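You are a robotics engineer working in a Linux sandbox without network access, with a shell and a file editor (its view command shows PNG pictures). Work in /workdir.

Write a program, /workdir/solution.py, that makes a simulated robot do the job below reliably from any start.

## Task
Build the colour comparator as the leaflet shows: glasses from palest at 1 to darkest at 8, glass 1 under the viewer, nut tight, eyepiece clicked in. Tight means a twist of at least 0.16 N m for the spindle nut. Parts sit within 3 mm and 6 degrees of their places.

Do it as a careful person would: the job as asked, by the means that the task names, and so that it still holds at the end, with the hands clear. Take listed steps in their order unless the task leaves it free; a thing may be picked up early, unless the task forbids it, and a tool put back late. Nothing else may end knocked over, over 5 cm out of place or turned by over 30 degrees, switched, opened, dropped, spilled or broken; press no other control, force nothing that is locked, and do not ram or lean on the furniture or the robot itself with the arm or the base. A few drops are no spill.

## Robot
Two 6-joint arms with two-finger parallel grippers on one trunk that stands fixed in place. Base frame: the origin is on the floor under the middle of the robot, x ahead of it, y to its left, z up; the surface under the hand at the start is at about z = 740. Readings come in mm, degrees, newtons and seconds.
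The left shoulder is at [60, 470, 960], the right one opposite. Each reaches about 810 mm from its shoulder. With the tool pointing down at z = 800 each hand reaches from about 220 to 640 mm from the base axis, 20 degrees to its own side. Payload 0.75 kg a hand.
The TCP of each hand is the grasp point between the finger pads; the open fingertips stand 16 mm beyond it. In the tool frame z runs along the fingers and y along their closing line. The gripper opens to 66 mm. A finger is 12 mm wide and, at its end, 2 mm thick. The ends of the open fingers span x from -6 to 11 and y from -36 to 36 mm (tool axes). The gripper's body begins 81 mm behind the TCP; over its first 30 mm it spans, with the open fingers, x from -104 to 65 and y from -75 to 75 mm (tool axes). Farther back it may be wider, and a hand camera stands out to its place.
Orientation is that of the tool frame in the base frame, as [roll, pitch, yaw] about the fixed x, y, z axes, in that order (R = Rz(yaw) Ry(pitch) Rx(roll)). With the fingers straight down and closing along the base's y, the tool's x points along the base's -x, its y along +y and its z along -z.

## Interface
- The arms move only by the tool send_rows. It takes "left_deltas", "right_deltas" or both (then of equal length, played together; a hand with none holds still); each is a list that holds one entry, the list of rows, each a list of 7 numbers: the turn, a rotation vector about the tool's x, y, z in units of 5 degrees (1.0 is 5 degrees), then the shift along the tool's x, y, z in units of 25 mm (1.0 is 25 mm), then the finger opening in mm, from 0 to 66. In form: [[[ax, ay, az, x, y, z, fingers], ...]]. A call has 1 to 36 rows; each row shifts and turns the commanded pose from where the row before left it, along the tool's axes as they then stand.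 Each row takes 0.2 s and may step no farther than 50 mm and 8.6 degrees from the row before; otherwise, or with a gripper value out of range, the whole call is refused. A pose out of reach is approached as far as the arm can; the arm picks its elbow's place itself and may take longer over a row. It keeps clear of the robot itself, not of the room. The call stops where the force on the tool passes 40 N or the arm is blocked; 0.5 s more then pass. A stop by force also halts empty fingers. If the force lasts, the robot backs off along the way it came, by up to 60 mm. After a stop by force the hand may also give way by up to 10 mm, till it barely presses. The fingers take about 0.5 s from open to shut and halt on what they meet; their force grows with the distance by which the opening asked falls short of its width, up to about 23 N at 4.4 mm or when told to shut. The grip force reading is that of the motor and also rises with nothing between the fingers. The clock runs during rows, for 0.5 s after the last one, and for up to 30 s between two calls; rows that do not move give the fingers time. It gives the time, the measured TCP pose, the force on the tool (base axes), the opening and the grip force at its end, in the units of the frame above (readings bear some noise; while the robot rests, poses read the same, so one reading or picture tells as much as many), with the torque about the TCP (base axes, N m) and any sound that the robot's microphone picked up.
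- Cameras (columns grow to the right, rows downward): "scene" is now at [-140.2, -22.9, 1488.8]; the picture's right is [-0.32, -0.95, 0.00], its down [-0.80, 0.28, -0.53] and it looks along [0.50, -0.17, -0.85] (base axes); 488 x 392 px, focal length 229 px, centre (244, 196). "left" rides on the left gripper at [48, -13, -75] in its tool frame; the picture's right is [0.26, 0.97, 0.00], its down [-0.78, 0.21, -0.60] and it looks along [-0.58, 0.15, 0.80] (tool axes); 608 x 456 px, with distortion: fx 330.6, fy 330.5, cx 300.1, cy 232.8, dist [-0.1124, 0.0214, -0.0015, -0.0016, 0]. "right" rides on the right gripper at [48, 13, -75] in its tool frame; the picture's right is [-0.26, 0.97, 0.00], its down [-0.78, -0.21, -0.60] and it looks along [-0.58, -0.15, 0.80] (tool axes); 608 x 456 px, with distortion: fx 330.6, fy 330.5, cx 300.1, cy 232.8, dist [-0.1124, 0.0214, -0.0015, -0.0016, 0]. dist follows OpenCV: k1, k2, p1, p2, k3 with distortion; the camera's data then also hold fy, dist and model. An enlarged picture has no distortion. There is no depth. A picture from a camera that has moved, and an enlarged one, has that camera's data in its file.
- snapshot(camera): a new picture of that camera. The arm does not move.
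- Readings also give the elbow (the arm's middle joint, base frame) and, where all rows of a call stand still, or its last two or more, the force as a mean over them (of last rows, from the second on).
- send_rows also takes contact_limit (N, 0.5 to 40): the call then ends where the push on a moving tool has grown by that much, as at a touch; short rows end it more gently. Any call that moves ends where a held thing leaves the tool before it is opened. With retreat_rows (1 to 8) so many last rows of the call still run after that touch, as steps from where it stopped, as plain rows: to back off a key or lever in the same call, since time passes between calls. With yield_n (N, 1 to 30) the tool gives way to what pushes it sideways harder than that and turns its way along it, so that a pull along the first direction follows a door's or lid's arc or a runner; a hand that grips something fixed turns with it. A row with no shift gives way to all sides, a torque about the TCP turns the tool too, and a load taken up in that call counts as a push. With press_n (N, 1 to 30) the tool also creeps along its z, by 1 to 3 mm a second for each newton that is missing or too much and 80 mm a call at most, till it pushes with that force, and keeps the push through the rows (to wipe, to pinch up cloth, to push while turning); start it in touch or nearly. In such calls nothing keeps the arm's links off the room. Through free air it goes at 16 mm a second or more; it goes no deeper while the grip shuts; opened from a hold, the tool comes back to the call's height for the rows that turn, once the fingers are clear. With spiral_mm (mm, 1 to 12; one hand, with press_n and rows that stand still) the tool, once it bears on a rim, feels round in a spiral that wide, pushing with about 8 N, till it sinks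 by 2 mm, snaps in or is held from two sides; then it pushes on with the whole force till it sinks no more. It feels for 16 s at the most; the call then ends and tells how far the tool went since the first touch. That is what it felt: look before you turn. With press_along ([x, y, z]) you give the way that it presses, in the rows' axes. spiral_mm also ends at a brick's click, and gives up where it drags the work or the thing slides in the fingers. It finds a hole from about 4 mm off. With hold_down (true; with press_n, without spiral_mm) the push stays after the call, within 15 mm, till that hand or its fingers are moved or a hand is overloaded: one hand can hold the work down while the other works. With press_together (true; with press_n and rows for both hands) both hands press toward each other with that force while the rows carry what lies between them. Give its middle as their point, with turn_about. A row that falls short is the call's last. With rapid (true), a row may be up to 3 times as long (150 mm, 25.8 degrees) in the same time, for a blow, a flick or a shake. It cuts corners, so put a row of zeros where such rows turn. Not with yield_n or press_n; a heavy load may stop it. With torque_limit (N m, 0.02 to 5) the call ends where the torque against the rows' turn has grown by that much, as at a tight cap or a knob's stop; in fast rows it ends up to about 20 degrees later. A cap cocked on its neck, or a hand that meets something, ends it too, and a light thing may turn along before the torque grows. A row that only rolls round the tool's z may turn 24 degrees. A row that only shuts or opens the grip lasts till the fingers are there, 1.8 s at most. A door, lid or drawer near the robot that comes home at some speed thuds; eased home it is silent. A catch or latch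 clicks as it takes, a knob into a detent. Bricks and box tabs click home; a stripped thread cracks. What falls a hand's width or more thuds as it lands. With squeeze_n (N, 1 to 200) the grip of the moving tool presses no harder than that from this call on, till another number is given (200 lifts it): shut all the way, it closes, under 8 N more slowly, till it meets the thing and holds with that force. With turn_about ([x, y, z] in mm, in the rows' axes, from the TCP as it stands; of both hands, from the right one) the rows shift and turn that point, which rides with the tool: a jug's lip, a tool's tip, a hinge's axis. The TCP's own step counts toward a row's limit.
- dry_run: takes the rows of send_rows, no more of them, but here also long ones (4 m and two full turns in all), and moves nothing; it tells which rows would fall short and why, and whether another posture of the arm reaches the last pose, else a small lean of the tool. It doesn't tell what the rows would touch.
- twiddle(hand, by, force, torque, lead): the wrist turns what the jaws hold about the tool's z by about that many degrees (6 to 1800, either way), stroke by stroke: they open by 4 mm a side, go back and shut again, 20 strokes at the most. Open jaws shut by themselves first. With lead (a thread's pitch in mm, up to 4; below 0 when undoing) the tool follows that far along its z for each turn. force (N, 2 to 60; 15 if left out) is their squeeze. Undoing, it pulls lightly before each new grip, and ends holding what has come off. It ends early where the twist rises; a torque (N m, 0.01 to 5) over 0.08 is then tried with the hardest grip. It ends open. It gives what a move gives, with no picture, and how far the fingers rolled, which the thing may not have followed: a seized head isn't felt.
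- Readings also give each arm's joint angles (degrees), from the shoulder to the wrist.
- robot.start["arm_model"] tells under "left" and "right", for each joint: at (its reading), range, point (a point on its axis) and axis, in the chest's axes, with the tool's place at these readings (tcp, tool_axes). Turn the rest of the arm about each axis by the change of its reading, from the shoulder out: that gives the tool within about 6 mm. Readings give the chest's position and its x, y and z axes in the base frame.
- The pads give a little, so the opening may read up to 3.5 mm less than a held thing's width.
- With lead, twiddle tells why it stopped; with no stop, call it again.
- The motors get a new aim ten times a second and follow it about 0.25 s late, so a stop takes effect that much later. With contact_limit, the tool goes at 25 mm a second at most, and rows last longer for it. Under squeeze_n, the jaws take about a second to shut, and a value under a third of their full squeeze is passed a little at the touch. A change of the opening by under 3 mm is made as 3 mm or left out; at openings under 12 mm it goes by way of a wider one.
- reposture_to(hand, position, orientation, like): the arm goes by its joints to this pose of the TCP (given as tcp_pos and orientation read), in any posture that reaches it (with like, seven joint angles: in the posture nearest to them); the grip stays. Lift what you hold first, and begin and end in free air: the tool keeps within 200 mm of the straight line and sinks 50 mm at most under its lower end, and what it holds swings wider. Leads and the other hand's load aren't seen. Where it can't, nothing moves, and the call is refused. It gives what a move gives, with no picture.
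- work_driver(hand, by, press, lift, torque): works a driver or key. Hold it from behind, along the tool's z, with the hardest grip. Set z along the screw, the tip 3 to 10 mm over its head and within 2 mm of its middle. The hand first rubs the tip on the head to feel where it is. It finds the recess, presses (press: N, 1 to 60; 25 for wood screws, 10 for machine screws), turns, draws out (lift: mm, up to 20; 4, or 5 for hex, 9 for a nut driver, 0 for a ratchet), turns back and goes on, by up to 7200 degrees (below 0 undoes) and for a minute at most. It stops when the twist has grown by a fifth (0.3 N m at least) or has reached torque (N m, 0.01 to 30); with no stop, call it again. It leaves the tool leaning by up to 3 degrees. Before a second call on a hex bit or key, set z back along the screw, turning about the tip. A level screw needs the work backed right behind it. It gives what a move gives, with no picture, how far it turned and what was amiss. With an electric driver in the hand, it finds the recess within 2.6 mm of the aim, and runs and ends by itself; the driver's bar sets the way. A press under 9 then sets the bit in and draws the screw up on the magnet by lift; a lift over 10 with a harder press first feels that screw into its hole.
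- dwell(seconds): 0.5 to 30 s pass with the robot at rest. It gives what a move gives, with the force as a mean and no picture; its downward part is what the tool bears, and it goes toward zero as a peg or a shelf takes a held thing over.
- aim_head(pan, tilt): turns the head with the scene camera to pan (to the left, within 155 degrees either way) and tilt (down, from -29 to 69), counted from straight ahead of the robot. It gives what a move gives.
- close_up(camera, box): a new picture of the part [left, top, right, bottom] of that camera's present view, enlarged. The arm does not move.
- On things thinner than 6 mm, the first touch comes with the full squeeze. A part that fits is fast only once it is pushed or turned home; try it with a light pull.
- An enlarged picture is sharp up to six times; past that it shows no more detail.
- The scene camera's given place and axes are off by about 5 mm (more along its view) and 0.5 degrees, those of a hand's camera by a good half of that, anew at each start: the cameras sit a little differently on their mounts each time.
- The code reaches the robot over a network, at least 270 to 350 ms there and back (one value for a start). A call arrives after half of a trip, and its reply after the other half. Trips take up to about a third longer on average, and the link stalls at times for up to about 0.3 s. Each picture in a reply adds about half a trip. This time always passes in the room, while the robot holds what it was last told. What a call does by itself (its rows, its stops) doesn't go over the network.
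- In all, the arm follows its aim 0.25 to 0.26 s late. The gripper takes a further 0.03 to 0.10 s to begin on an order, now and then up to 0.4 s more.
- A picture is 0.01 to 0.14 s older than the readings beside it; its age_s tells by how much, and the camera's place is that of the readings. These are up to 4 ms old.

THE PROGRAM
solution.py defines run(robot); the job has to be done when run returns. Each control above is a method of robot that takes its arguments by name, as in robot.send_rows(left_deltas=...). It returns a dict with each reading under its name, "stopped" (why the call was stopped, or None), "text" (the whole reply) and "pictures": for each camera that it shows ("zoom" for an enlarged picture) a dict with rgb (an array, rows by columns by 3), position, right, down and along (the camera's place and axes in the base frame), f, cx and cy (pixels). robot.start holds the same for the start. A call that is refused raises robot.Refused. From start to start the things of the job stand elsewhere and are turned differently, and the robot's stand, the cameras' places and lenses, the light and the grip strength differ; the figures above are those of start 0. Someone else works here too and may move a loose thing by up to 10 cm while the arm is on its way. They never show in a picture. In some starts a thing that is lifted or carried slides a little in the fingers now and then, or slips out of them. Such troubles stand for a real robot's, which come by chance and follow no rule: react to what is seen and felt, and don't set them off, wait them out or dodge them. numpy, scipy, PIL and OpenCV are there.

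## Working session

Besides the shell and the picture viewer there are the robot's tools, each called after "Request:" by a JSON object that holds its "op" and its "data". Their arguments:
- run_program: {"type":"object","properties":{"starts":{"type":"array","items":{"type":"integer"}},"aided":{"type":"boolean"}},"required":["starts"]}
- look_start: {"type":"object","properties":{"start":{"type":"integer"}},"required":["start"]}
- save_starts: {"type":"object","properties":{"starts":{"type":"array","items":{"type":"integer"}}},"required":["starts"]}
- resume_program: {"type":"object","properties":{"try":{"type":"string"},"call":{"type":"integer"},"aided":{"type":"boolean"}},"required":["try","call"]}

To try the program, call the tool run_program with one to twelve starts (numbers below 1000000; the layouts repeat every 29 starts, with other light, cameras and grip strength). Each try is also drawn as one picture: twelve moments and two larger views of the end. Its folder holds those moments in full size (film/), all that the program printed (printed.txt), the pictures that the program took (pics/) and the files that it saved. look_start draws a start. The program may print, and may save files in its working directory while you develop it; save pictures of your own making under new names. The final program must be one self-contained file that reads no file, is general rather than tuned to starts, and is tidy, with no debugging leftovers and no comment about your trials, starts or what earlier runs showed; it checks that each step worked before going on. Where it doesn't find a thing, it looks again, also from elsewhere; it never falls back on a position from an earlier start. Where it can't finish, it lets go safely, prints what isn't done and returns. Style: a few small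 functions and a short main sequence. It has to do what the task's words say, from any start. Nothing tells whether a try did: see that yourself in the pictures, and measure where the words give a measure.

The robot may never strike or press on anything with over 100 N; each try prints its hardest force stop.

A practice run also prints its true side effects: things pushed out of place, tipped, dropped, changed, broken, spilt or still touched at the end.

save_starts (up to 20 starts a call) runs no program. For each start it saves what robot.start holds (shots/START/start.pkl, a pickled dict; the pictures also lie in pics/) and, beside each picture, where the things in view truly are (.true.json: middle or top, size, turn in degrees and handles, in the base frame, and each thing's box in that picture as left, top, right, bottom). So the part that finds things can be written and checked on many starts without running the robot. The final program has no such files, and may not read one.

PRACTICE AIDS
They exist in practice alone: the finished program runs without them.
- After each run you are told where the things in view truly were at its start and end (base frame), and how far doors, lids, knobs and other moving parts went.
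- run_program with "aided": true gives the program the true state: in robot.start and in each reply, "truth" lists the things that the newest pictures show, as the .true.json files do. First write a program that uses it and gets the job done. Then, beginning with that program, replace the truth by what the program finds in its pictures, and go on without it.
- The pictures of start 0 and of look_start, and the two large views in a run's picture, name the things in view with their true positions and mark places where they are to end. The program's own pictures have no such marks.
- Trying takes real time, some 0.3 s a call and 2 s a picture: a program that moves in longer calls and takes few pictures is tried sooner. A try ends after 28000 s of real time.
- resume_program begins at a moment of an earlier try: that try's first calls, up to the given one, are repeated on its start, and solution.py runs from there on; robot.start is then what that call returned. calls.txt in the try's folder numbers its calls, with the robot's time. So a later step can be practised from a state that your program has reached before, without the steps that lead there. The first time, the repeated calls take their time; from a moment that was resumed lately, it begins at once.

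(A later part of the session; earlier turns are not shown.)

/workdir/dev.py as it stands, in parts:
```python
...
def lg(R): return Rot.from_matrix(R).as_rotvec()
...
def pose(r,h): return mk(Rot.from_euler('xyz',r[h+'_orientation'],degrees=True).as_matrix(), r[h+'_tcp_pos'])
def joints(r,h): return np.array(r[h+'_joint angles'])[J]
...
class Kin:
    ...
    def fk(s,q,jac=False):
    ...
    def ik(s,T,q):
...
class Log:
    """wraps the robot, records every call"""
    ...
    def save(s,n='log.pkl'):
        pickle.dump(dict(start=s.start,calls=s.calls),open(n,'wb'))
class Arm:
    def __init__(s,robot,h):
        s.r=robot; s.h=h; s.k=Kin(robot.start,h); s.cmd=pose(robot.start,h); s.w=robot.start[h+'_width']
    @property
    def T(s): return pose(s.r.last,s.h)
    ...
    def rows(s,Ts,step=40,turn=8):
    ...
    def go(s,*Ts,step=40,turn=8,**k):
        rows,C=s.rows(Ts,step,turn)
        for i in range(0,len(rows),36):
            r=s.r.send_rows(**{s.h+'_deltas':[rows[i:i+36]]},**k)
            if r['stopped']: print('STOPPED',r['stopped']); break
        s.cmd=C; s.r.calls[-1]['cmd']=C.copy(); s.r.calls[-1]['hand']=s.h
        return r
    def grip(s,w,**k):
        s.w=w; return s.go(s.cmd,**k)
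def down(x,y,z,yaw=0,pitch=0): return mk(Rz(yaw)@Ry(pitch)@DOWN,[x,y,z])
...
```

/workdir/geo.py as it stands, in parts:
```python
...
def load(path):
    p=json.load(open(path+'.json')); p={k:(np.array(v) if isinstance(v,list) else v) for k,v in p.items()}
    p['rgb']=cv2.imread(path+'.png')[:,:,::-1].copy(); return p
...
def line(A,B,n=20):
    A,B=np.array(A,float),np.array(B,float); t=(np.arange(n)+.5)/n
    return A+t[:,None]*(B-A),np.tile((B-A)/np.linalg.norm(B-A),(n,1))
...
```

View /workdir/tmp/m.png

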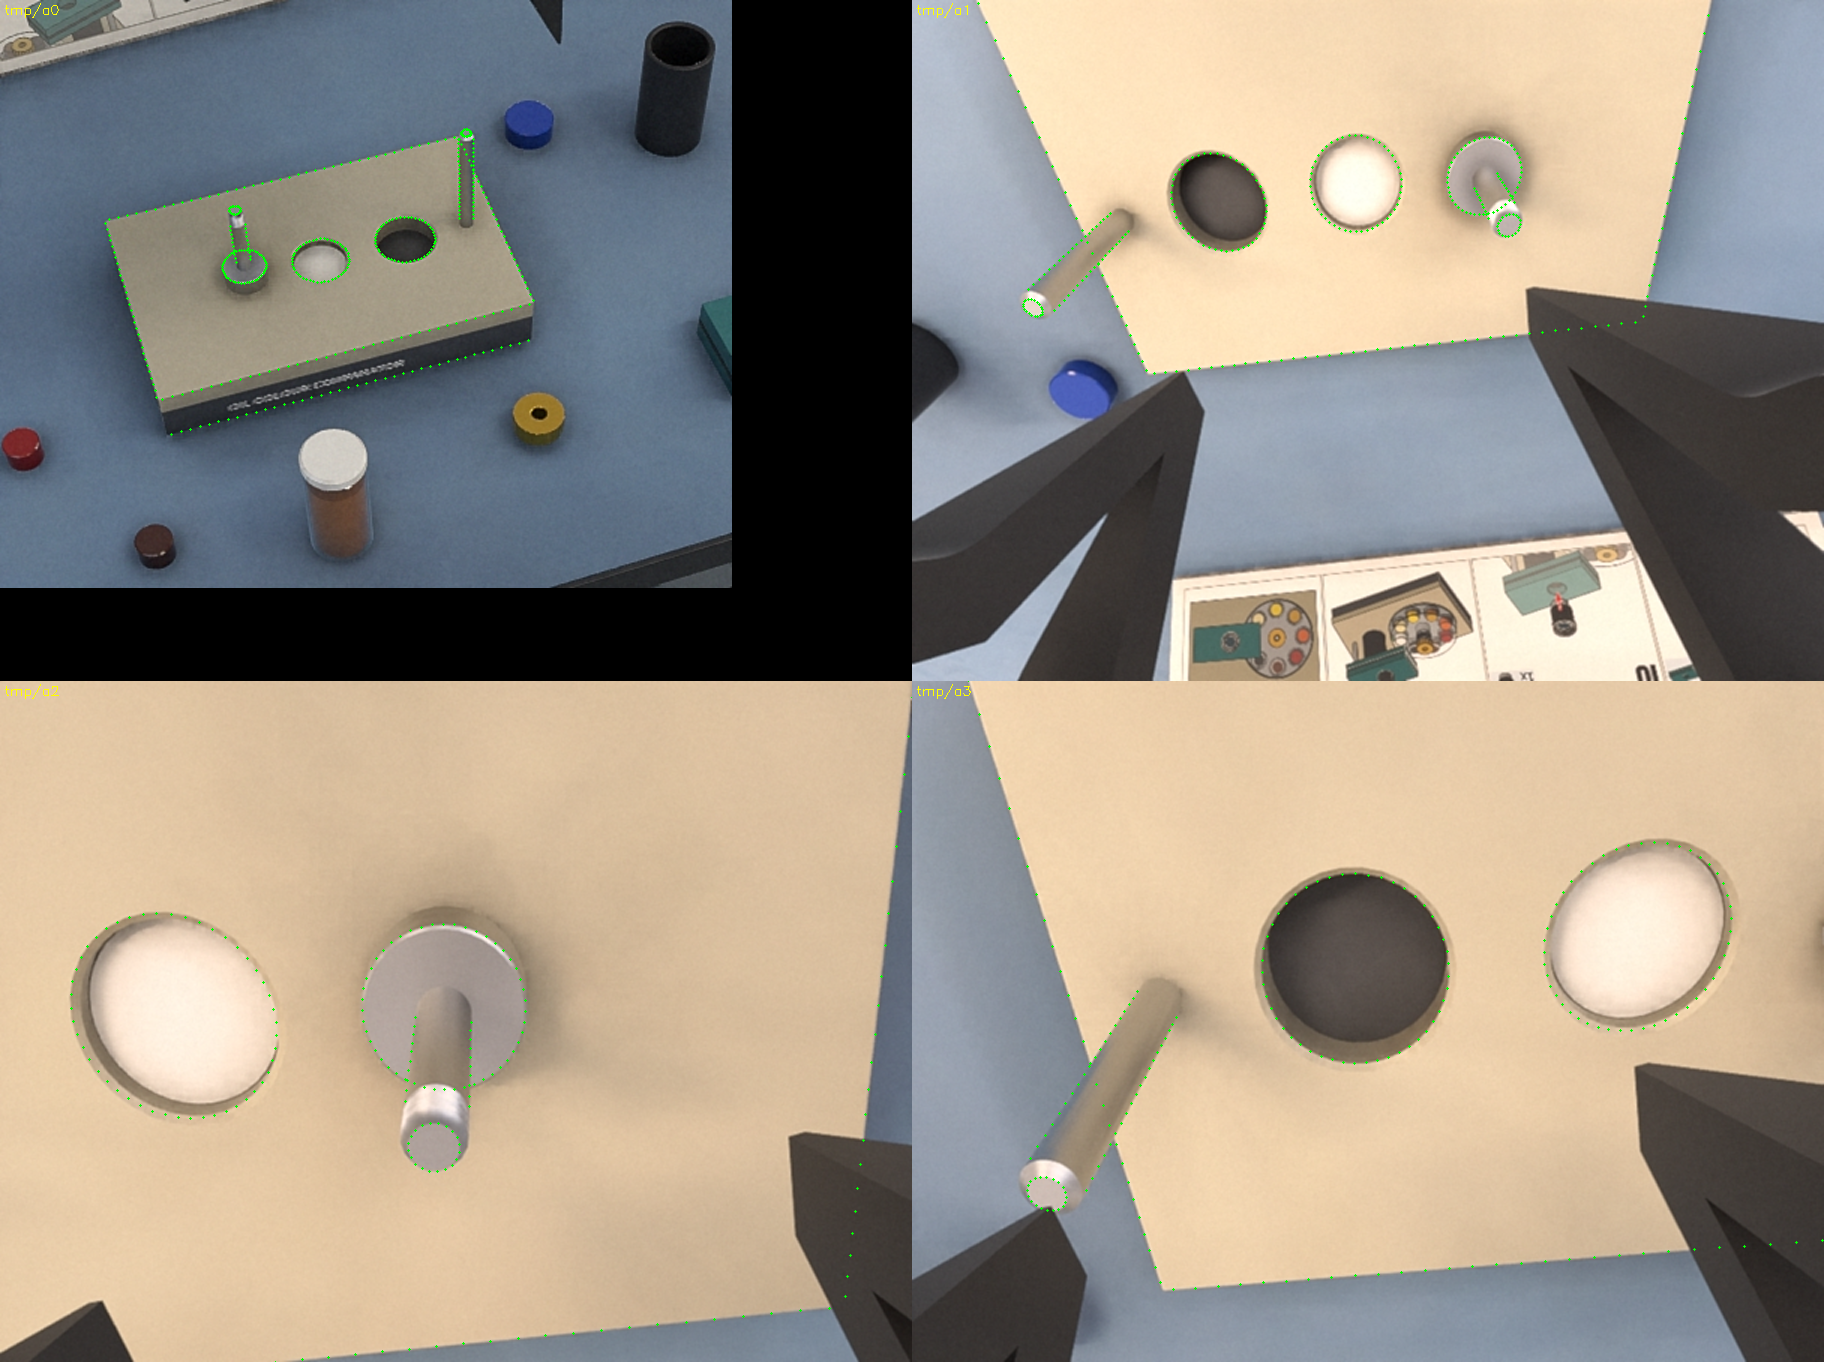

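```bash
cd /workdir; cat > solution.py <<'EOF'
import sys; sys.path.insert(0,'/workdir')
from dev import *
def run(robot):
    R=Log(robot); L=Arm(R,'left'); A=Arm(R,'right')
    def st(tag):
        r=R.last; print(tag,A.T[:3,3],A.cmd[:3,3],r['right_orientation'],'F',r['right_contact_force'],r['right_moment'],r['right_width'],r['right_finger_force'],[ (t['centre'],t['yaw']) for t in r.get('truth',[]) if 'base' in t['name']], r.get('sound'))
    try:
        L.go(down(350,400,1000))
        A.go(down(479,-113,900)); A.go(down(479,-113,788),step=20); st('down'); R.snapshot(camera='right')
        A.grip(0); st('grip'); R.snapshot(camera='right')
        for i in range(1,5):
            A.go(down(479-6*i,-113-17*i,788),step=5); st('drag')
        R.snapshot(camera='right')
        R.close_up(camera='scene',box=[180,80,330,200])
        for z in (800,810,820):
            A.go(down(455,-181,z),step=5); st('lift')
        R.snapshot(camera='right')
        R.close_up(camera='scene',box=[180,80,330,200])
        A.go(down(455,-181,785),step=5); st('set')
        A.go(down(455,-181,785,15),turn=3); st('turn')
        A.grip(66); A.go(down(455,-181,950)); st('up')
        A.go(down(350,-181,1000,90),down(350,-181,1000,90)); R.close_up(camera='scene',box=[150,20,330,165])
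    finally:
        R.save()
EOF
```

```text
(no output)
```

Request:
{"op": "run_program", "data": {"starts": [0]}}

```text
start 0: the program ran to its end; ended at 33 s after 23 calls; force stops 0; side effects: none; picture: runs/005_start0/film.png
truly, at the start (base frame, mm): comparator base middle [475.0, -150.0, 792.0], turned -91.0 degrees; daylight filter middle [561.0, -309.0, 746.0], turned -147.0 degrees; colour wheel middle [576.0, 189.0, 750.0], turned -11.0 degrees; white glass standard middle [420.0, 84.0, 747.0], turned -101.0 degrees; cream glass standard middle [395.0, 131.0, 747.0], turned 144.0 degrees; yellow glass standard middle [347.0, 207.0, 747.0], turned 98.0 degrees; gold glass standard middle [548.0, 89.0, 747.0], turned -7.0 degrees; orange glass standard middle [311.0, 265.0, 747.0], turned -155.0 degrees; red glass standard middle [423.0, 31.0, 747.0], turned 32.0 degrees; brown glass standard middle [340.0, -21.0, 747.0], turned -164.0 degrees; black glass standard middle [413.0, 264.0, 747.0], turned -106.0 degrees; wheel cover middle [515.0, -495.0, 748.0], turned 86.0 degrees; sample cell middle [319.0, -115.0, 777.0], turned 134.0 degrees; light shield middle [533.0, -390.0, 775.0], turned 163.0 degrees; prism viewer middle [358.0, -400.0, 753.0], turned 91.0 degrees; spindle nut middle [350.0, -236.0, 748.0], turned -151.0 degrees
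truly, at the end (base frame, mm): comparator base middle [444.0, -217.0, 792.0], turned -84.0 degrees; daylight filter middle [561.0, -309.0, 746.0], turned -147.0 degrees; colour wheel middle [576.0, 189.0, 750.0], turned -11.0 degrees; white glass standard middle [420.0, 84.0, 747.0], turned -101.0 degrees; cream glass standard middle [395.0, 131.0, 747.0], turned 144.0 degrees; yellow glass standard middle [347.0, 207.0, 747.0], turned 98.0 degrees; gold glass standard middle [548.0, 89.0, 747.0], turned -7.0 degrees; orange glass standard middle [311.0, 265.0, 747.0], turned -155.0 degrees; red glass standard middle [423.0, 31.0, 747.0], turned 32.0 degrees; brown glass standard middle [340.0, -21.0, 747.0], turned -164.0 degrees; black glass standard middle [413.0, 264.0, 747.0], turned -106.0 degrees; wheel cover middle [515.0, -495.0, 748.0], turned 86.0 degrees; sample cell middle [319.0, -115.0, 777.0], turned 134.0 degrees; light shield middle [533.0, -390.0, 775.0], turned 163.0 degrees; prism viewer middle [358.0, -400.0, 753.0], turned 91.0 degrees; spindle nut middle [350.0, -236.0, 748.0], turned -151.0 degrees
down [ 482.7 -112.8  794.9] [ 479. -113.  788.] [179.7, 0.5, -180.0] F [1.5, 2.1, 4.4] [-0.16, 0.17, 0.04] 66.0 0.1 [] None
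grip [ 482.8 -111.9  793.9] [ 479. -113.  788.] [179.6, 0.7, -179.9] F [7.2, 5.4, 6.9] [0.09, 0.35, 0.03] 23.7 23.1 [] None
drag [ 476.2 -118.1  793.4] [ 473. -130.  788.] [178.6, 1.5, -179.6] F [23.0, 22.7, 1.2] [-0.05, 0.12, 0.02] 23.7 23.0 [] None
drag [ 466.6 -129.3  793.2] [ 467. -147.  788.] [178.3, 1.2, -179.4] F [18.5, 24.9, 1.7] [0.01, 0.0, 0.02] 23.7 23.4 [] None
drag [ 458.1 -143.6  792.7] [ 461. -164.  788.] [178.2, 1.0, -179.3] F [14.0, 24.7, 1.0] [0.18, -0.02, -0.08] 23.7 23.7 [] None
drag [ 451.5 -157.3  792.8] [ 455. -181.  788.] [178.1, 0.9, -179.1] F [13.3, 23.5, 2.0] [0.19, 0.12, -0.05] 23.7 23.2 [] None
lift [ 449.4 -164.1  792.8] [ 455. -181.  800.] [178.9, 0.0, -179.2] F [8.8, 19.1, -4.5] [0.63, -0.44, -0.08] 23.7 22.6 [] None
lift [ 447.5 -171.1  793.4] [ 455. -181.  810.] [179.9, -1.1, -179.5] F [8.4, 15.7, -8.4] [0.45, -0.3, -0.05] 23.9 23.5 [] None
lift [ 445.4 -177.6  793.9] [ 455. -181.  820.] [-179.0, -2.2, -179.6] F [7.9, 11.3, -16.2] [0.44, -0.26, 0.01] 23.9 22.6 [] None
set [ 447.1 -178.2  792.9] [ 455. -181.  785.] [-179.6, -1.3, -179.5] F [-9.4, -3.4, 20.2] [-0.11, 0.73, 0.07] 23.9 23.2 [] None
turn [ 449.5 -175.7  792.6] [ 455. -181.  785.] [179.5, -0.5, -165.9] F [-10.4, -3.5, 12.4] [0.15, 0.45, -0.22] 23.7 22.9 [] None
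up [ 454.3 -180.6  934.9] [ 455. -181.  950.] [-178.5, -1.7, -179.8] F [1.2, 0.6, -7.2] [0.12, -0.28, 0.03] 66.0 0.1 [] None
```

```bash
cd /workdir
cat > solution.py <<'EOF'
import sys; sys.path.insert(0,'/workdir')
from dev import *
def run(robot):
    t0=time.time()
    R=Log(robot); L=Arm(R,'left'); A=Arm(R,'right'); rng=np.random.default_rng(1)
    def both(TL,TR,extra=0):
        a,Ca=L.rows([TL]); b,Cb=A.rows([TR]); n=max(len(a),len(b))+extra; z=[0,0,0,0,0,0,66]
        R.send_rows(left_deltas=[a+[z]*(n-len(a))],right_deltas=[b+[z]*(n-len(b))]); L.cmd=Ca; A.cmd=Cb
        R.calls[-1]['cmds']=dict(left=Ca,right=Cb)
    try:
        for (x,y,z) in [(400,250,930),(560,250,900),(350,480,880)]:
            both(down(x,y,z),down(x,-y,z))
            q0={a.h:a.k.ik(a.cmd,a.q) for a in (L,A)}
            d=np.zeros(6)
            for i in range(22):
                if i%2==0: d=rng.uniform(-1,1,6)*[1.2,2.5,2.5,2.5,2.5,2.5]
                elif i%4==1: d=d+rng.uniform(-1,1,6)*.5
                both(*[a.k.fk(q0[a.h]+d) for a in (L,A)])
    finally:
        R.save(); print(t0,time.time())
EOF
```

```text
(no output)
```

Request:
{"op": "run_program", "data": {"starts": [1,2,3,4]}}

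```text
start 1: the program crashed; ended at 0 s after 1 calls; force stops 0; side effects: none; picture: runs/006_start1/film.png
truly, at the start (base frame, mm): comparator base middle [444.0, 11.0, 792.0], turned 89.0 degrees; daylight filter middle [440.0, -152.0, 746.0], turned 25.0 degrees; colour wheel middle [527.0, 246.0, 750.0], turned -175.0 degrees; cream glass standard middle [372.0, 164.0, 747.0], turned -149.0 degrees; yellow glass standard middle [312.0, 360.0, 747.0], turned -99.0 degrees; orange glass standard middle [271.0, 254.0, 747.0], turned -15.0 degrees; red glass standard middle [284.0, 428.0, 747.0], turned 145.0 degrees; brown glass standard middle [409.0, 284.0, 747.0], turned -82.0 degrees; black glass standard middle [392.0, 354.0, 747.0], turned -176.0 degrees; wheel cover middle [507.0, -302.0, 748.0], turned 127.0 degrees; sample cell middle [286.0, 38.0, 777.0], turned 94.0 degrees; light shield middle [556.0, -156.0, 775.0], turned 128.0 degrees; prism viewer middle [318.0, -224.0, 753.0], turned 13.0 degrees; spindle nut middle [265.0, -117.0, 748.0], turned -99.0 degrees; eyepiece middle [369.0, -350.0, 754.0], turned -111.0 degrees; colour comparator leaflet middle [748.0, -58.0, 873.0], turned -85.0 degrees
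truly, at the end (base frame, mm): comparator base middle [444.0, 11.0, 792.0], turned 89.0 degrees; daylight filter middle [440.0, -152.0, 746.0], turned 25.0 degrees; colour wheel middle [527.0, 246.0, 750.0], turned -175.0 degrees; cream glass standard middle [372.0, 164.0, 747.0], turned -149.0 degrees; yellow glass standard middle [312.0, 360.0, 747.0], turned -99.0 degrees; orange glass standard middle [271.0, 254.0, 747.0], turned -15.0 degrees; red glass standard middle [284.0, 428.0, 747.0], turned 145.0 degrees; brown glass standard middle [409.0, 284.0, 747.0], turned -82.0 degrees; black glass standard middle [392.0, 354.0, 747.0], turned -176.0 degrees; wheel cover middle [507.0, -302.0, 748.0], turned 127.0 degrees; sample cell middle [286.0, 38.0, 777.0], turned 94.0 degrees; light shield middle [556.0, -156.0, 775.0], turned 128.0 degrees; prism viewer middle [318.0, -224.0, 753.0], turned 13.0 degrees; spindle nut middle [265.0, -117.0, 748.0], turned -99.0 degrees; eyepiece middle [369.0, -350.0, 754.0], turned -111.0 degrees; colour comparator leaflet middle [748.0, -58.0, 873.0], turned -85.0 degrees
1798177959.2283688 1798177959.2591527
Traceback (most recent call last):
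  File "solution.py", line 12, in run
    both(down(x,y,z),down(x,-y,z))
    ~~~~^^^^^^^^^^^^^^^^^^^^^^^^^^
  File "solution.py", line 8, in both
    R.send_rows(left_deltas=[a+[z]*(n-len(a))],right_deltas=[b+[z]*(n-len(b))]); L.cmd=Ca; A.cmd=Cb
    ~~~~~~~~~~~^^^^^^^^^^^^^^^^^^^^^^^^^^^^^^^^^^^^^^^^^^^^^^^^^^^^^^^^^^^^^^^^
  File "/workdir/dev.py", line 47, in f
    r=getattr(s._r,n)(**k)
Refused: 66.1 is not a number from 0 to 66

start 2: the program ran to its end; ended at 78 s after 69 calls; force stops 0; side effects: none; picture: runs/006_start2/film.png
truly, at the start (base frame, mm): comparator base middle [539.0, -58.0, 792.0], turned -180.0 degrees; daylight filter middle [364.0, -286.0, 746.0], turned -45.0 degrees; colour wheel middle [649.0, 115.0, 750.0], turned -167.0 degrees; white glass standard middle [533.0, 70.0, 747.0], turned -178.0 degrees; cream glass standard middle [385.0, 157.0, 747.0], turned 167.0 degrees; yellow glass standard middle [291.0, 126.0, 747.0], turned -86.0 degrees; gold glass standard middle [519.0, 253.0, 747.0], turned -133.0 degrees; orange glass standard middle [391.0, 48.0, 747.0], turned 93.0 degrees; red glass standard middle [470.0, 77.0, 747.0], turned -161.0 degrees; brown glass standard middle [511.0, 151.0, 747.0], turned 169.0 degrees; black glass standard middle [403.0, 218.0, 747.0], turned 113.0 degrees; wheel cover middle [559.0, -377.0, 748.0], turned 169.0 degrees; sample cell middle [486.0, -206.0, 777.0], turned 146.0 degrees; light shield middle [436.0, -283.0, 775.0], turned 131.0 degrees; prism viewer middle [334.0, -381.0, 753.0], turned -23.0 degrees; spindle nut middle [336.0, -203.0, 748.0], turned -147.0 degrees
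truly, at the end (base frame, mm): comparator base middle [539.0, -58.0, 792.0], turned -180.0 degrees; daylight filter middle [364.0, -286.0, 746.0], turned -45.0 degrees; colour wheel middle [649.0, 115.0, 750.0], turned -167.0 degrees; white glass standard middle [533.0, 70.0, 747.0], turned -178.0 degrees; cream glass standard middle [385.0, 157.0, 747.0], turned 167.0 degrees; yellow glass standard middle [291.0, 126.0, 747.0], turned -86.0 degrees; gold glass standard middle [519.0, 253.0, 747.0], turned -133.0 degrees; orange glass standard middle [391.0, 48.0, 747.0], turned 93.0 degrees; red glass standard middle [470.0, 77.0, 747.0], turned -161.0 degrees; brown glass standard middle [511.0, 151.0, 747.0], turned 169.0 degrees; black glass standard middle [403.0, 218.0, 747.0], turned 113.0 degrees; wheel cover middle [559.0, -377.0, 748.0], turned 169.0 degrees; sample cell middle [486.0, -206.0, 777.0], turned 146.0 degrees; light shield middle [436.0, -283.0, 775.0], turned 131.0 degrees; prism viewer middle [334.0, -381.0, 753.0], turned -23.0 degrees; spindle nut middle [336.0, -203.0, 748.0], turned -147.0 degrees
1798177958.0106406 1798178017.4746826

start 3: the program ran to its end; ended at 81 s after 69 calls; force stops 0; side effects: none; picture: runs/006_start3/film.png
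truly, at the start (base frame, mm): comparator base middle [508.0, -32.0, 792.0], turned -106.0 degrees; daylight filter middle [366.0, 119.0, 746.0], turned -74.0 degrees; colour wheel middle [526.0, 234.0, 750.0], turned 94.0 degrees; white glass standard middle [407.0, 186.0, 747.0], turned -178.0 degrees; cream glass standard middle [567.0, 114.0, 747.0], turned -77.0 degrees; yellow glass standard middle [325.0, 242.0, 747.0], turned 32.0 degrees; gold glass standard middle [256.0, 131.0, 747.0], turned 103.0 degrees; orange glass standard middle [297.0, 198.0, 747.0], turned -49.0 degrees; red glass standard middle [333.0, 315.0, 747.0], turned 22.0 degrees; brown glass standard middle [476.0, 374.0, 747.0], turned -106.0 degrees; black glass standard middle [437.0, 305.0, 747.0], turned -171.0 degrees; wheel cover middle [566.0, -344.0, 748.0], turned -98.0 degrees; sample cell middle [491.0, -211.0, 777.0], turned -140.0 degrees; light shield middle [354.0, -205.0, 775.0], turned -100.0 degrees; prism viewer middle [315.0, -455.0, 753.0], turned -115.0 degrees; spindle nut middle [269.0, -29.0, 748.0], turned -73.0 degrees
truly, at the end (base frame, mm): comparator base middle [508.0, -32.0, 792.0], turned -106.0 degrees; daylight filter middle [366.0, 119.0, 746.0], turned -74.0 degrees; colour wheel middle [526.0, 234.0, 750.0], turned 94.0 degrees; white glass standard middle [407.0, 186.0, 747.0], turned -178.0 degrees; cream glass standard middle [567.0, 114.0, 747.0], turned -77.0 degrees; yellow glass standard middle [325.0, 242.0, 747.0], turned 32.0 degrees; gold glass standard middle [256.0, 131.0, 747.0], turned 103.0 degrees; orange glass standard middle [297.0, 198.0, 747.0], turned -49.0 degrees; red glass standard middle [333.0, 315.0, 747.0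], turned 22.0 degrees; brown glass standard middle [476.0, 374.0, 747.0], turned -106.0 degrees; black glass standard middle [437.0, 305.0, 747.0], turned -171.0 degrees; wheel cover middle [566.0, -344.0, 748.0], turned -98.0 degrees; sample cell middle [491.0, -211.0, 777.0], turned -140.0 degrees; light shield middle [354.0, -205.0, 775.0], turned -100.0 degrees; prism viewer middle [315.0, -455.0, 753.0], turned -115.0 degrees; spindle nut middle [269.0, -29.0, 748.0], turned -73.0 degrees
1798177958.277187 1798178023.0946355

start 4: the program crashed; ended at 0 s after 1 calls; force stops 0; side effects: none; picture: runs/006_start4/film.png
truly, at the start (base frame, mm): comparator base middle [493.0, -80.0, 792.0], turned -87.0 degrees; daylight filter middle [626.0, 43.0, 746.0], turned -138.0 degrees; colour wheel middle [575.0, 205.0, 750.0], turned -110.0 degrees; white glass standard middle [364.0, 376.0, 747.0], turned 24.0 degrees; cream glass standard middle [358.0, 134.0, 747.0], turned 47.0 degrees; yellow glass standard middle [395.0, 76.0, 747.0], turned -10.0 degrees; gold glass standard middle [391.0, 217.0, 747.0], turned -6.0 degrees; orange glass standard middle [312.0, 307.0, 747.0], turned 132.0 degrees; red glass standard middle [351.0, 16.0, 747.0], turned 123.0 degrees; brown glass standard middle [306.0, -9.0, 747.0], turned -179.0 degrees; black glass standard middle [422.0, 307.0, 747.0], turned 36.0 degrees; wheel cover middle [580.0, -333.0, 748.0], turned -121.0 degrees; sample cell middle [617.0, -219.0, 777.0], turned -171.0 degrees; light shield middle [315.0, -131.0, 775.0], turned 49.0 degrees; prism viewer middle [320.0, -387.0, 753.0], turned -81.0 degrees; spindle nut middle [319.0, -242.0, 748.0], turned 122.0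 degrees
truly, at the end (base frame, mm): comparator base middle [493.0, -80.0, 792.0], turned -87.0 degrees; daylight filter middle [626.0, 43.0, 746.0], turned -138.0 degrees; colour wheel middle [575.0, 205.0, 750.0], turned -110.0 degrees; white glass standard middle [364.0, 376.0, 747.0], turned 24.0 degrees; cream glass standard middle [358.0, 134.0, 747.0], turned 47.0 degrees; yellow glass standard middle [395.0, 76.0, 747.0], turned -10.0 degrees; gold glass standard middle [391.0, 217.0, 747.0], turned -6.0 degrees; orange glass standard middle [312.0, 307.0, 747.0], turned 132.0 degrees; red glass standard middle [351.0, 16.0, 747.0], turned 123.0 degrees; brown glass standard middle [306.0, -9.0, 747.0], turned -179.0 degrees; black glass standard middle [422.0, 307.0, 747.0], turned 36.0 degrees; wheel cover middle [580.0, -333.0, 748.0], turned -121.0 degrees; sample cell middle [617.0, -219.0, 777.0], turned -171.0 degrees; light shield middle [315.0, -131.0, 775.0], turned 49.0 degrees; prism viewer middle [320.0, -387.0, 753.0], turned -81.0 degrees; spindle nut middle [319.0, -242.0, 748.0], turned 122.0 degrees
1798177957.713741 1798177957.7666228
Traceback (most recent call last):
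  File "solution.py", line 12, in run
    both(down(x,y,z),down(x,-y,z))
    ~~~~^^^^^^^^^^^^^^^^^^^^^^^^^^
  File "solution.py", line 8, in both
    R.send_rows(left_deltas=[a+[z]*(n-len(a))],right_deltas=[b+[z]*(n-len(b))]); L.cmd=Ca; A.cmd=Cb
    ~~~~~~~~~~~^^^^^^^^^^^^^^^^^^^^^^^^^^^^^^^^^^^^^^^^^^^^^^^^^^^^^^^^^^^^^^^^
  File "/workdir/dev.py", line 47, in f
    r=getattr(s._r,n)(**k)
Refused: 66.1 is not a number from 0 to 66
```

```bash
cd /workdir; tail -n 2 runs/00[6-9]*/printed.txt
```

```text
==> runs/006_start1/printed.txt <==
Refused: 66.1 is not a number from 0 to 66

==> runs/006_start2/printed.txt <==
1798177958.0106406 1798178017.4746826

==> runs/006_start3/printed.txt <==
1798177958.277187 1798178023.0946355

==> runs/006_start4/printed.txt <==
Refused: 66.1 is not a number from 0 to 66
```

```bash
cd /workdir; sed -i "s/s.w=robot.start\[h+'_width'\]/s.w=66/" dev.py; cat > an_j.py <<'EOF'
from dev import *
import sys,cv2
def plot(series,fn,W=420,H=300):
    pass
img=np.full((4*260,6*300,3),255,np.uint8)
row=0
for run in ['runs/006_start2','runs/006_start3']:
    D=pickle.load(open(run+'/log.pkl','rb'))
    for h in ('left','right'):
        k=Kin(D['start'],h); Q=[];C=[];E=[]
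        for c in D['calls']:
            r=c['reply']; q=joints(r,h); E.append(k.fk(q)[:3,3]-pose(r,h)[:3,3]); q=k.ik(pose(r,h),q); Q.append(q); C.append(k.ik(c['cmds'][h],q))
        Q=np.array(Q);C=np.array(C); print(run,h,'fk err',np.abs(E).max(0),np.std(E,0),np.mean(E,0))
        for j in range(6):
            ox,oy=j*300+150,row*260+130
            cv2.line(img,(ox-140,oy),(ox+140,oy),(200,200,200)); cv2.line(img,(ox,oy-120),(ox,oy+120),(200,200,200))
            for t in (-2,-1,1,2): cv2.line(img,(ox-140,oy-t*50),(ox+140,oy-t*50),(235,235,235))
            for i in range(1,len(Q)):
                if i%23==0: continue
                x=C[i,j]-Q[i-1,j]; y=C[i,j]-Q[i,j]
                cv2.circle(img,(int(ox+x*30),int(oy-y*50)),2,[(0,0,255),(0,160,0),(255,0,0)][i//23],-1)
        row+=1
cv2.imwrite('tmp/m.png',img)
EOF
python3 an_j.py; python3 -c "import matplotlib" 
```

```text
runs/006_start2 left fk err [0.66 0.76 0.66] [0.23 0.22 0.29] [0.12 0.08 0.01]
runs/006_start2 right fk err [0.62 0.62 0.77] [0.26 0.27 0.31] [-0.05  0.02  0.05]
runs/006_start3 left fk err [0.68 0.49 0.59] [0.21 0.21 0.28] [ 0.    0.05 -0.02]
runs/006_start3 right fk err [0.54 0.51 0.52] [0.21 0.21 0.26] [ 0.   -0.01 -0.02]Traceback (most recent call last):
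  File "<string>", line 1, in <module>
    import matplotlib
ModuleNotFoundError: No module named 'matplotlib'
```

View /workdir/tmp/m.png

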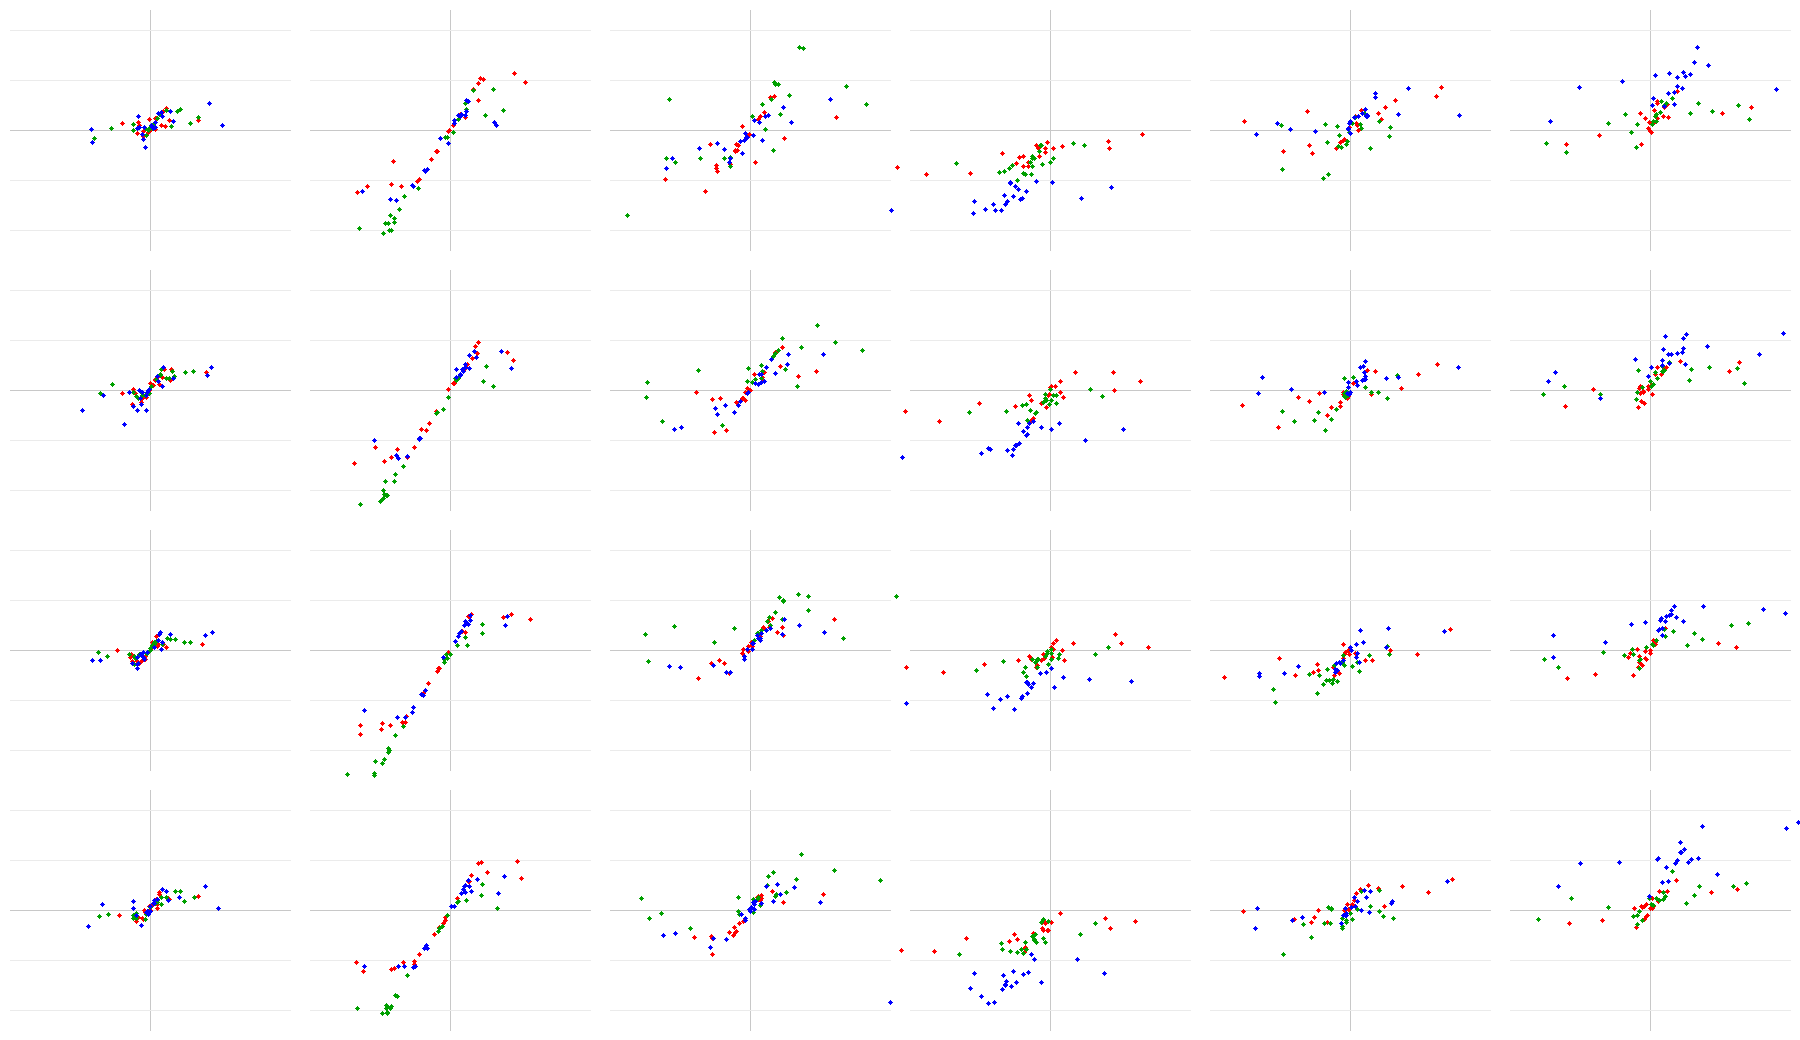

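```bash
cd /workdir; cat > an_j2.py <<'EOF'
from dev import *
D=pickle.load(open('runs/006_start3/log.pkl','rb'))
for h in ('right',):
    k=Kin(D['start'],h); Q=[];C=[];TAU=[]
    for c in D['calls']:
        r=c['reply']; q=joints(r,h); q=k.ik(pose(r,h),q); Q.append(q); C.append(k.ik(c['cmds'][h],q))
        Jm=k.fk(q,True)[1]*180/np.pi; TAU.append(Jm.T@np.r_[np.array(r[h+'_contact_force'])/1000,r[h+'_moment']])
    Q=np.array(Q);C=np.array(C);TAU=np.array(TAU)
    for i in list(range(0,14))+list(range(23,34))+list(range(46,56)): print(i,'dcmd',C[i]-C[i-1],'err',C[i]-Q[i],'tau',TAU[i])
EOF
python3 an_j2.py
```

```text
0 dcmd [ 34.74  12.26 -29.8   -1.25  18.19  36.46] err [-0.23 -1.    0.53 -0.23 -0.23 -0.14] tau [ 0.21 -0.47 -3.91  0.11 -2.29 -0.01]
1 dcmd [ 0.03  2.25 -1.78  2.24 -0.94 -0.38] err [-0.01  0.76 -0.57 -0.36 -0.15  0.03] tau [0.43 0.9  3.7  0.02 2.38 0.  ]
2 dcmd [ 0.33 -0.09  0.05 -0.47  0.25  0.04] err [ 0.31  0.56 -0.35 -0.78  0.1   0.24] tau [-0.08 -0.47  0.97  0.07  1.13  0.06]
3 dcmd [-0.76 -0.72  0.75 -2.   -1.14 -0.14] err [-0.23 -0.21  0.24 -0.57 -0.02  0.03] tau [ 0.33 -0.9  -2.62  0.21 -1.22 -0.01]
4 dcmd [ 0. -0.  0. -0. -0.  0.] err [-0.2  -0.26  0.21 -0.47  0.01  0.03] tau [ 0.39 -0.79 -2.62  0.3  -1.25 -0.01]
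5 dcmd [-0.3  -2.63  2.24 -0.87  1.76  2.89] err [-0.14 -1.23  0.32 -0.63  0.48  0.4 ] tau [ 0.41  0.16 -3.65  0.24 -2.82  0.  ]
6 dcmd [ 0.46  0.22  0.04 -0.22 -0.34  0.47] err [ 0.35 -0.88  0.19 -0.85  0.19  0.6 ] tau [-0.72  0.17 -2.66 -0.27 -1.96  0.03]
7 dcmd [ 0.29 -0.96 -0.68  2.7   0.98 -0.79] err [ 0.21 -1.18 -0.45 -0.16  0.08 -0.19] tau [ 0.03  2.34  1.19 -0.04 -0.42  0.05]
8 dcmd [ 0.  0. -0.  0.  0.  0.] err [ 0.13 -1.02 -0.43 -0.27  0.09  0.06] tau [-0.22  1.63  0.21 -0.2  -0.48 -0.01]
9 dcmd [-1.14  2.06 -0.82 -3.57  0.14 -0.32] err [-0.12  0.94 -0.89 -0.83  0.33  0.06] tau [0.12 0.79 3.63 0.22 2.34 0.05]
10 dcmd [ 0.09 -0.24  0.34  0.01  0.01  0.25] err [ 0.07  0.68 -0.51 -0.75  0.4   0.38] tau [-0.04  0.41  2.55  0.14  1.79  0.07]
11 dcmd [ 0.17  1.7   0.78  3.61 -2.26 -0.5 ] err [ 0.12  0.62  0.26 -0.23 -0.19  0.11] tau [-0.12 -1.45 -1.1  -0.14  0.14 -0.05]
12 dcmd [-0.  0. -0.  0.  0. -0.] err [ 0.11  0.58  0.25 -0.41 -0.01  0.07] tau [ 0.13 -1.42 -1.28 -0.02 -0.05 -0.03]
13 dcmd [ 0.1  -3.69  0.86  0.37  3.42 -1.65] err [ 0.21 -1.06  0.15 -0.41  0.6  -0.22] tau [-0.07 -0.11 -3.8   0.01 -2.79  0.  ]
23 dcmd [ -9.22  31.66 -43.58   2.24  15.06  -8.68] err [ 0.15  0.43 -0.33 -0.82  0.04  0.15] tau [0.38 2.37 5.08 0.11 3.57 0.05]
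24 dcmd [ 0.88  0.66  1.55 -0.79  0.22 -1.52] err [ 0.36  0.52  0.35 -0.67  0.    0.05] tau [-0.78 -2.06 -1.97 -0.19 -0.69  0.03]
25 dcmd [ 0.5  -0.26 -0.24 -0.43 -0.24  0.26] err [ 0.37  0.15 -0.06 -0.86 -0.17  0.2 ] tau [0.15 0.23 1.6  0.13 1.56 0.02]
26 dcmd [-0.9  -2.26 -1.93  0.82  0.85  1.04] err [-0.16 -1.97 -0.38 -0.23  0.08  0.12] tau [ 0.6   3.12  1.53  0.11 -0.34 -0.04]
27 dcmd [-0.  0. -0.  0.  0. -0.] err [-0.2  -1.96 -0.02 -0.19 -0.19  0.08] tau [ 0.27  3.5   1.84  0.02 -0.23 -0.01]
28 dcmd [-0.27  3.56  1.75 -0.28 -1.08 -0.44] err [-0.06  0.04  1.1  -0.64 -0.54 -0.02] tau [ 0.3  -1.1  -0.18  0.08  0.34  0.01]
29 dcmd [-0.39 -0.3  -0.22 -0.19 -0.19  0.08] err [-0.16 -0.32  0.32 -0.66  0.05  0.12] tau [ 0.31 -2.12 -3.08  0.16 -1.72 -0.01]
30 dcmd [ 1.31 -0.03  0.54  2.16  0.93  2.67] err [ 0.17 -0.37  0.26 -0.28  0.4   0.47] tau [-0.38 -1.67 -3.02 -0.26 -2.18 -0.08]
31 dcmd [-0. -0.  0.  0. -0. -0.] err [ 0.12 -0.43  0.21 -0.24  0.38  0.21] tau [-0.04 -1.76 -2.83 -0.12 -1.92 -0.05]
32 dcmd [-0.68 -1.37 -3.57 -1.35 -1.92 -3.92] err [-0.12 -1.72 -0.17 -0.8  -0.28 -0.2 ] tau [0.14 3.39 2.68 0.12 0.99 0.05]
33 dcmd [ 0.01  0.29 -0.21  0.27  0.03 -0.35] err [-0.09 -1.32  0.25 -0.5  -0.37 -0.13] tau [-0.03  2.6   2.81 -0.08  1.28  0.  ]
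46 dcmd [-25.02 -45.76  77.01   0.36 -29.62 -25.71] err [-0.32 -1.12  0.4  -1.23 -0.01  0.23] tau [ 0.26 -0.25 -3.33  0.28 -1.84  0.08]
47 dcmd [ 0.87  1.16  0.51 -1.06  1.41 -1.24] err [ 0.36  0.07  0.51 -1.74  0.17  0.95] tau [-0.17 -1.03 -1.89  0.05 -0.9   0.06]
48 dcmd [-0.42  0.46  0.04  0.27  0.03  0.11] err [-0.04  0.35  0.47 -1.42  0.06  1.16] tau [ 0.22 -1.15 -1.3   0.09 -0.4  -0.02]
49 dcmd [-1.56 -3.19  0.32  1.14 -3.15  3.39] err [ 0.1  -1.14  0.18 -1.46  0.04  1.62] tau [-0.11 -0.09 -3.11 -0.1  -1.71 -0.04]
50 dcmd [ 0.  0. -0. -0.  0.  0.] err [ 0.13 -1.13  0.17 -1.44  0.05  1.04] tau [-0.17  0.73 -1.19 -0.02 -1.18 -0.  ]
51 dcmd [ 0.29  1.62 -2.65  0.73  0.59 -4.09] err [ 0.41  0.47 -0.47 -1.26 -0.06  0.46] tau [-0.17  0.9   3.74 -0.22  1.68 -0.03]
52 dcmd [-0.45 -0.33 -0.31  0.04 -0.05  0.46] err [-0.09  0.07 -0.59 -1.23 -0.12  0.98] tau [-0.08  0.85  2.91 -0.03  1.64  0.02]
53 dcmd [ 2.37  1.76  2.95  0.6   3.36 -1.01] err [ 0.03  0.66  0.16 -0.9   0.57  0.28] tau [-0.54 -1.46 -1.86 -0.31 -0.63 -0.01]
54 dcmd [ 0.  0. -0. -0. -0.  0.] err [-0.04  0.46  0.02 -1.29  0.25  1.03] tau [ 0.48 -0.36  0.39  0.19  0.19 -0.04]
55 dcmd [-2.01 -2.18 -2.89 -1.23 -3.39  1.21] err [-0.32 -1.12 -0.51 -1.27 -0.38  0.71] tau [0.13 2.11 1.66 0.11 0.23 0.03]
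```

```bash
cd /workdir; cat >> dev.py <<'EOF'
def qfit(k,r,h):
    """joint angles from both the rounded joint readings and the rounded pose"""
    q0=joints(r,h); T=pose(r,h); q=q0.copy()
    W=np.r_[[1/.1]*3,[1/np.radians(.05)]*3]
    for i in range(2):
        C,Jm=k.fk(q,True); e=np.r_[T[:3,3]-C[:3,3],lg(T[:3,:3]@C[:3,:3].T)]
        A=np.vstack([Jm*W[:,None],np.eye(6)/.03]); q=q+np.linalg.lstsq(A,np.r_[e*W,(q0-q)/.03],rcond=None)[0]
    return q
EOF
cat > solution.py <<'EOF'
import sys; sys.path.insert(0,'/workdir')
from dev import *
def run(robot):
    R=Log(robot); L=Arm(R,'left'); A=Arm(R,'right'); rng=np.random.default_rng(1)
    def both(TL,TR,extra=0):
        a,Ca=L.rows(TL); b,Cb=A.rows(TR); n=max(len(a),len(b))+extra; z=[0,0,0,0,0,0,66]
        R.send_rows(left_deltas=[a+[z]*(n-len(a))],right_deltas=[b+[z]*(n-len(b))]); L.cmd=Ca; A.cmd=Cb
        R.calls[-1]['cmds']=dict(left=Ca,right=Cb)
    def dw(t):
        R.dwell(seconds=t); R.calls[-1]['cmds']=dict(left=L.cmd,right=A.cmd)
    try:
        for (x,y,z) in [(400,250,900),(350,480,880),(540,200,880),(400,250,900)]:
            both([down(x,y,z)],[down(x,-y,z)])
            q0={a.h:a.k.ik(a.cmd,a.q) for a in (L,A)}
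            S=np.array([1,3,2,2,2,2.])
            def mv(*ds): both(*[[a.k.fk(q0[a.h]+d) for d in ds] for a in (L,A)])
            for sg in (1,-1):
                R.note='fast'; mv(-sg*S,-sg*S); mv(0*S); dw(.5); dw(1.5); mv(0*S)
                R.note='slow'; mv(-sg*S,-sg*S); mv(*[-sg*S*t for t in (.6,.3,.15,.05,0)]); dw(.5)
                R.note='creep'
                for i in range(1,4): mv(sg*S*.05*i)
    finally:
        R.save()
EOF
```

```text
(no output)
```

Request:
{"op": "run_program", "data": {"starts": [4]}}

```text
start 4: the program ran to its end; ended at 127 s after 92 calls; force stops 0; side effects: none; picture: runs/007_start4/film.png
truly, at the start (base frame, mm): comparator base middle [493.0, -80.0, 792.0], turned -87.0 degrees; daylight filter middle [626.0, 43.0, 746.0], turned -138.0 degrees; colour wheel middle [575.0, 205.0, 750.0], turned -110.0 degrees; white glass standard middle [364.0, 376.0, 747.0], turned 24.0 degrees; cream glass standard middle [358.0, 134.0, 747.0], turned 47.0 degrees; yellow glass standard middle [395.0, 76.0, 747.0], turned -10.0 degrees; gold glass standard middle [391.0, 217.0, 747.0], turned -6.0 degrees; orange glass standard middle [312.0, 307.0, 747.0], turned 132.0 degrees; red glass standard middle [351.0, 16.0, 747.0], turned 123.0 degrees; brown glass standard middle [306.0, -9.0, 747.0], turned -179.0 degrees; black glass standard middle [422.0, 307.0, 747.0], turned 36.0 degrees; wheel cover middle [580.0, -333.0, 748.0], turned -121.0 degrees; sample cell middle [617.0, -219.0, 777.0], turned -171.0 degrees; light shield middle [315.0, -131.0, 775.0], turned 49.0 degrees; prism viewer middle [320.0, -387.0, 753.0], turned -81.0 degrees; spindle nut middle [319.0, -242.0, 748.0],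 turned 122.0 degrees
truly, at the end (base frame, mm): comparator base middle [493.0, -80.0, 792.0], turned -87.0 degrees; daylight filter middle [626.0, 43.0, 746.0], turned -138.0 degrees; colour wheel middle [575.0, 205.0, 750.0], turned -110.0 degrees; white glass standard middle [364.0, 376.0, 747.0], turned 24.0 degrees; cream glass standard middle [358.0, 134.0, 747.0], turned 47.0 degrees; yellow glass standard middle [395.0, 76.0, 747.0], turned -10.0 degrees; gold glass standard middle [391.0, 217.0, 747.0], turned -6.0 degrees; orange glass standard middle [312.0, 307.0, 747.0], turned 132.0 degrees; red glass standard middle [351.0, 16.0, 747.0], turned 123.0 degrees; black glass standard middle [422.0, 307.0, 747.0], turned 36.0 degrees; wheel cover middle [580.0, -333.0, 748.0], turned -121.0 degrees; sample cell middle [617.0, -219.0, 777.0], turned -171.0 degrees; light shield middle [315.0, -131.0, 775.0], turned 49.0 degrees; prism viewer middle [320.0, -387.0, 753.0], turned -81.0 degrees; spindle nut middle [319.0, -242.0, 748.0], turned 122.0 degrees; eyepiece middle [391.0, -242.0, 760.0], turned -71.0 degrees
```

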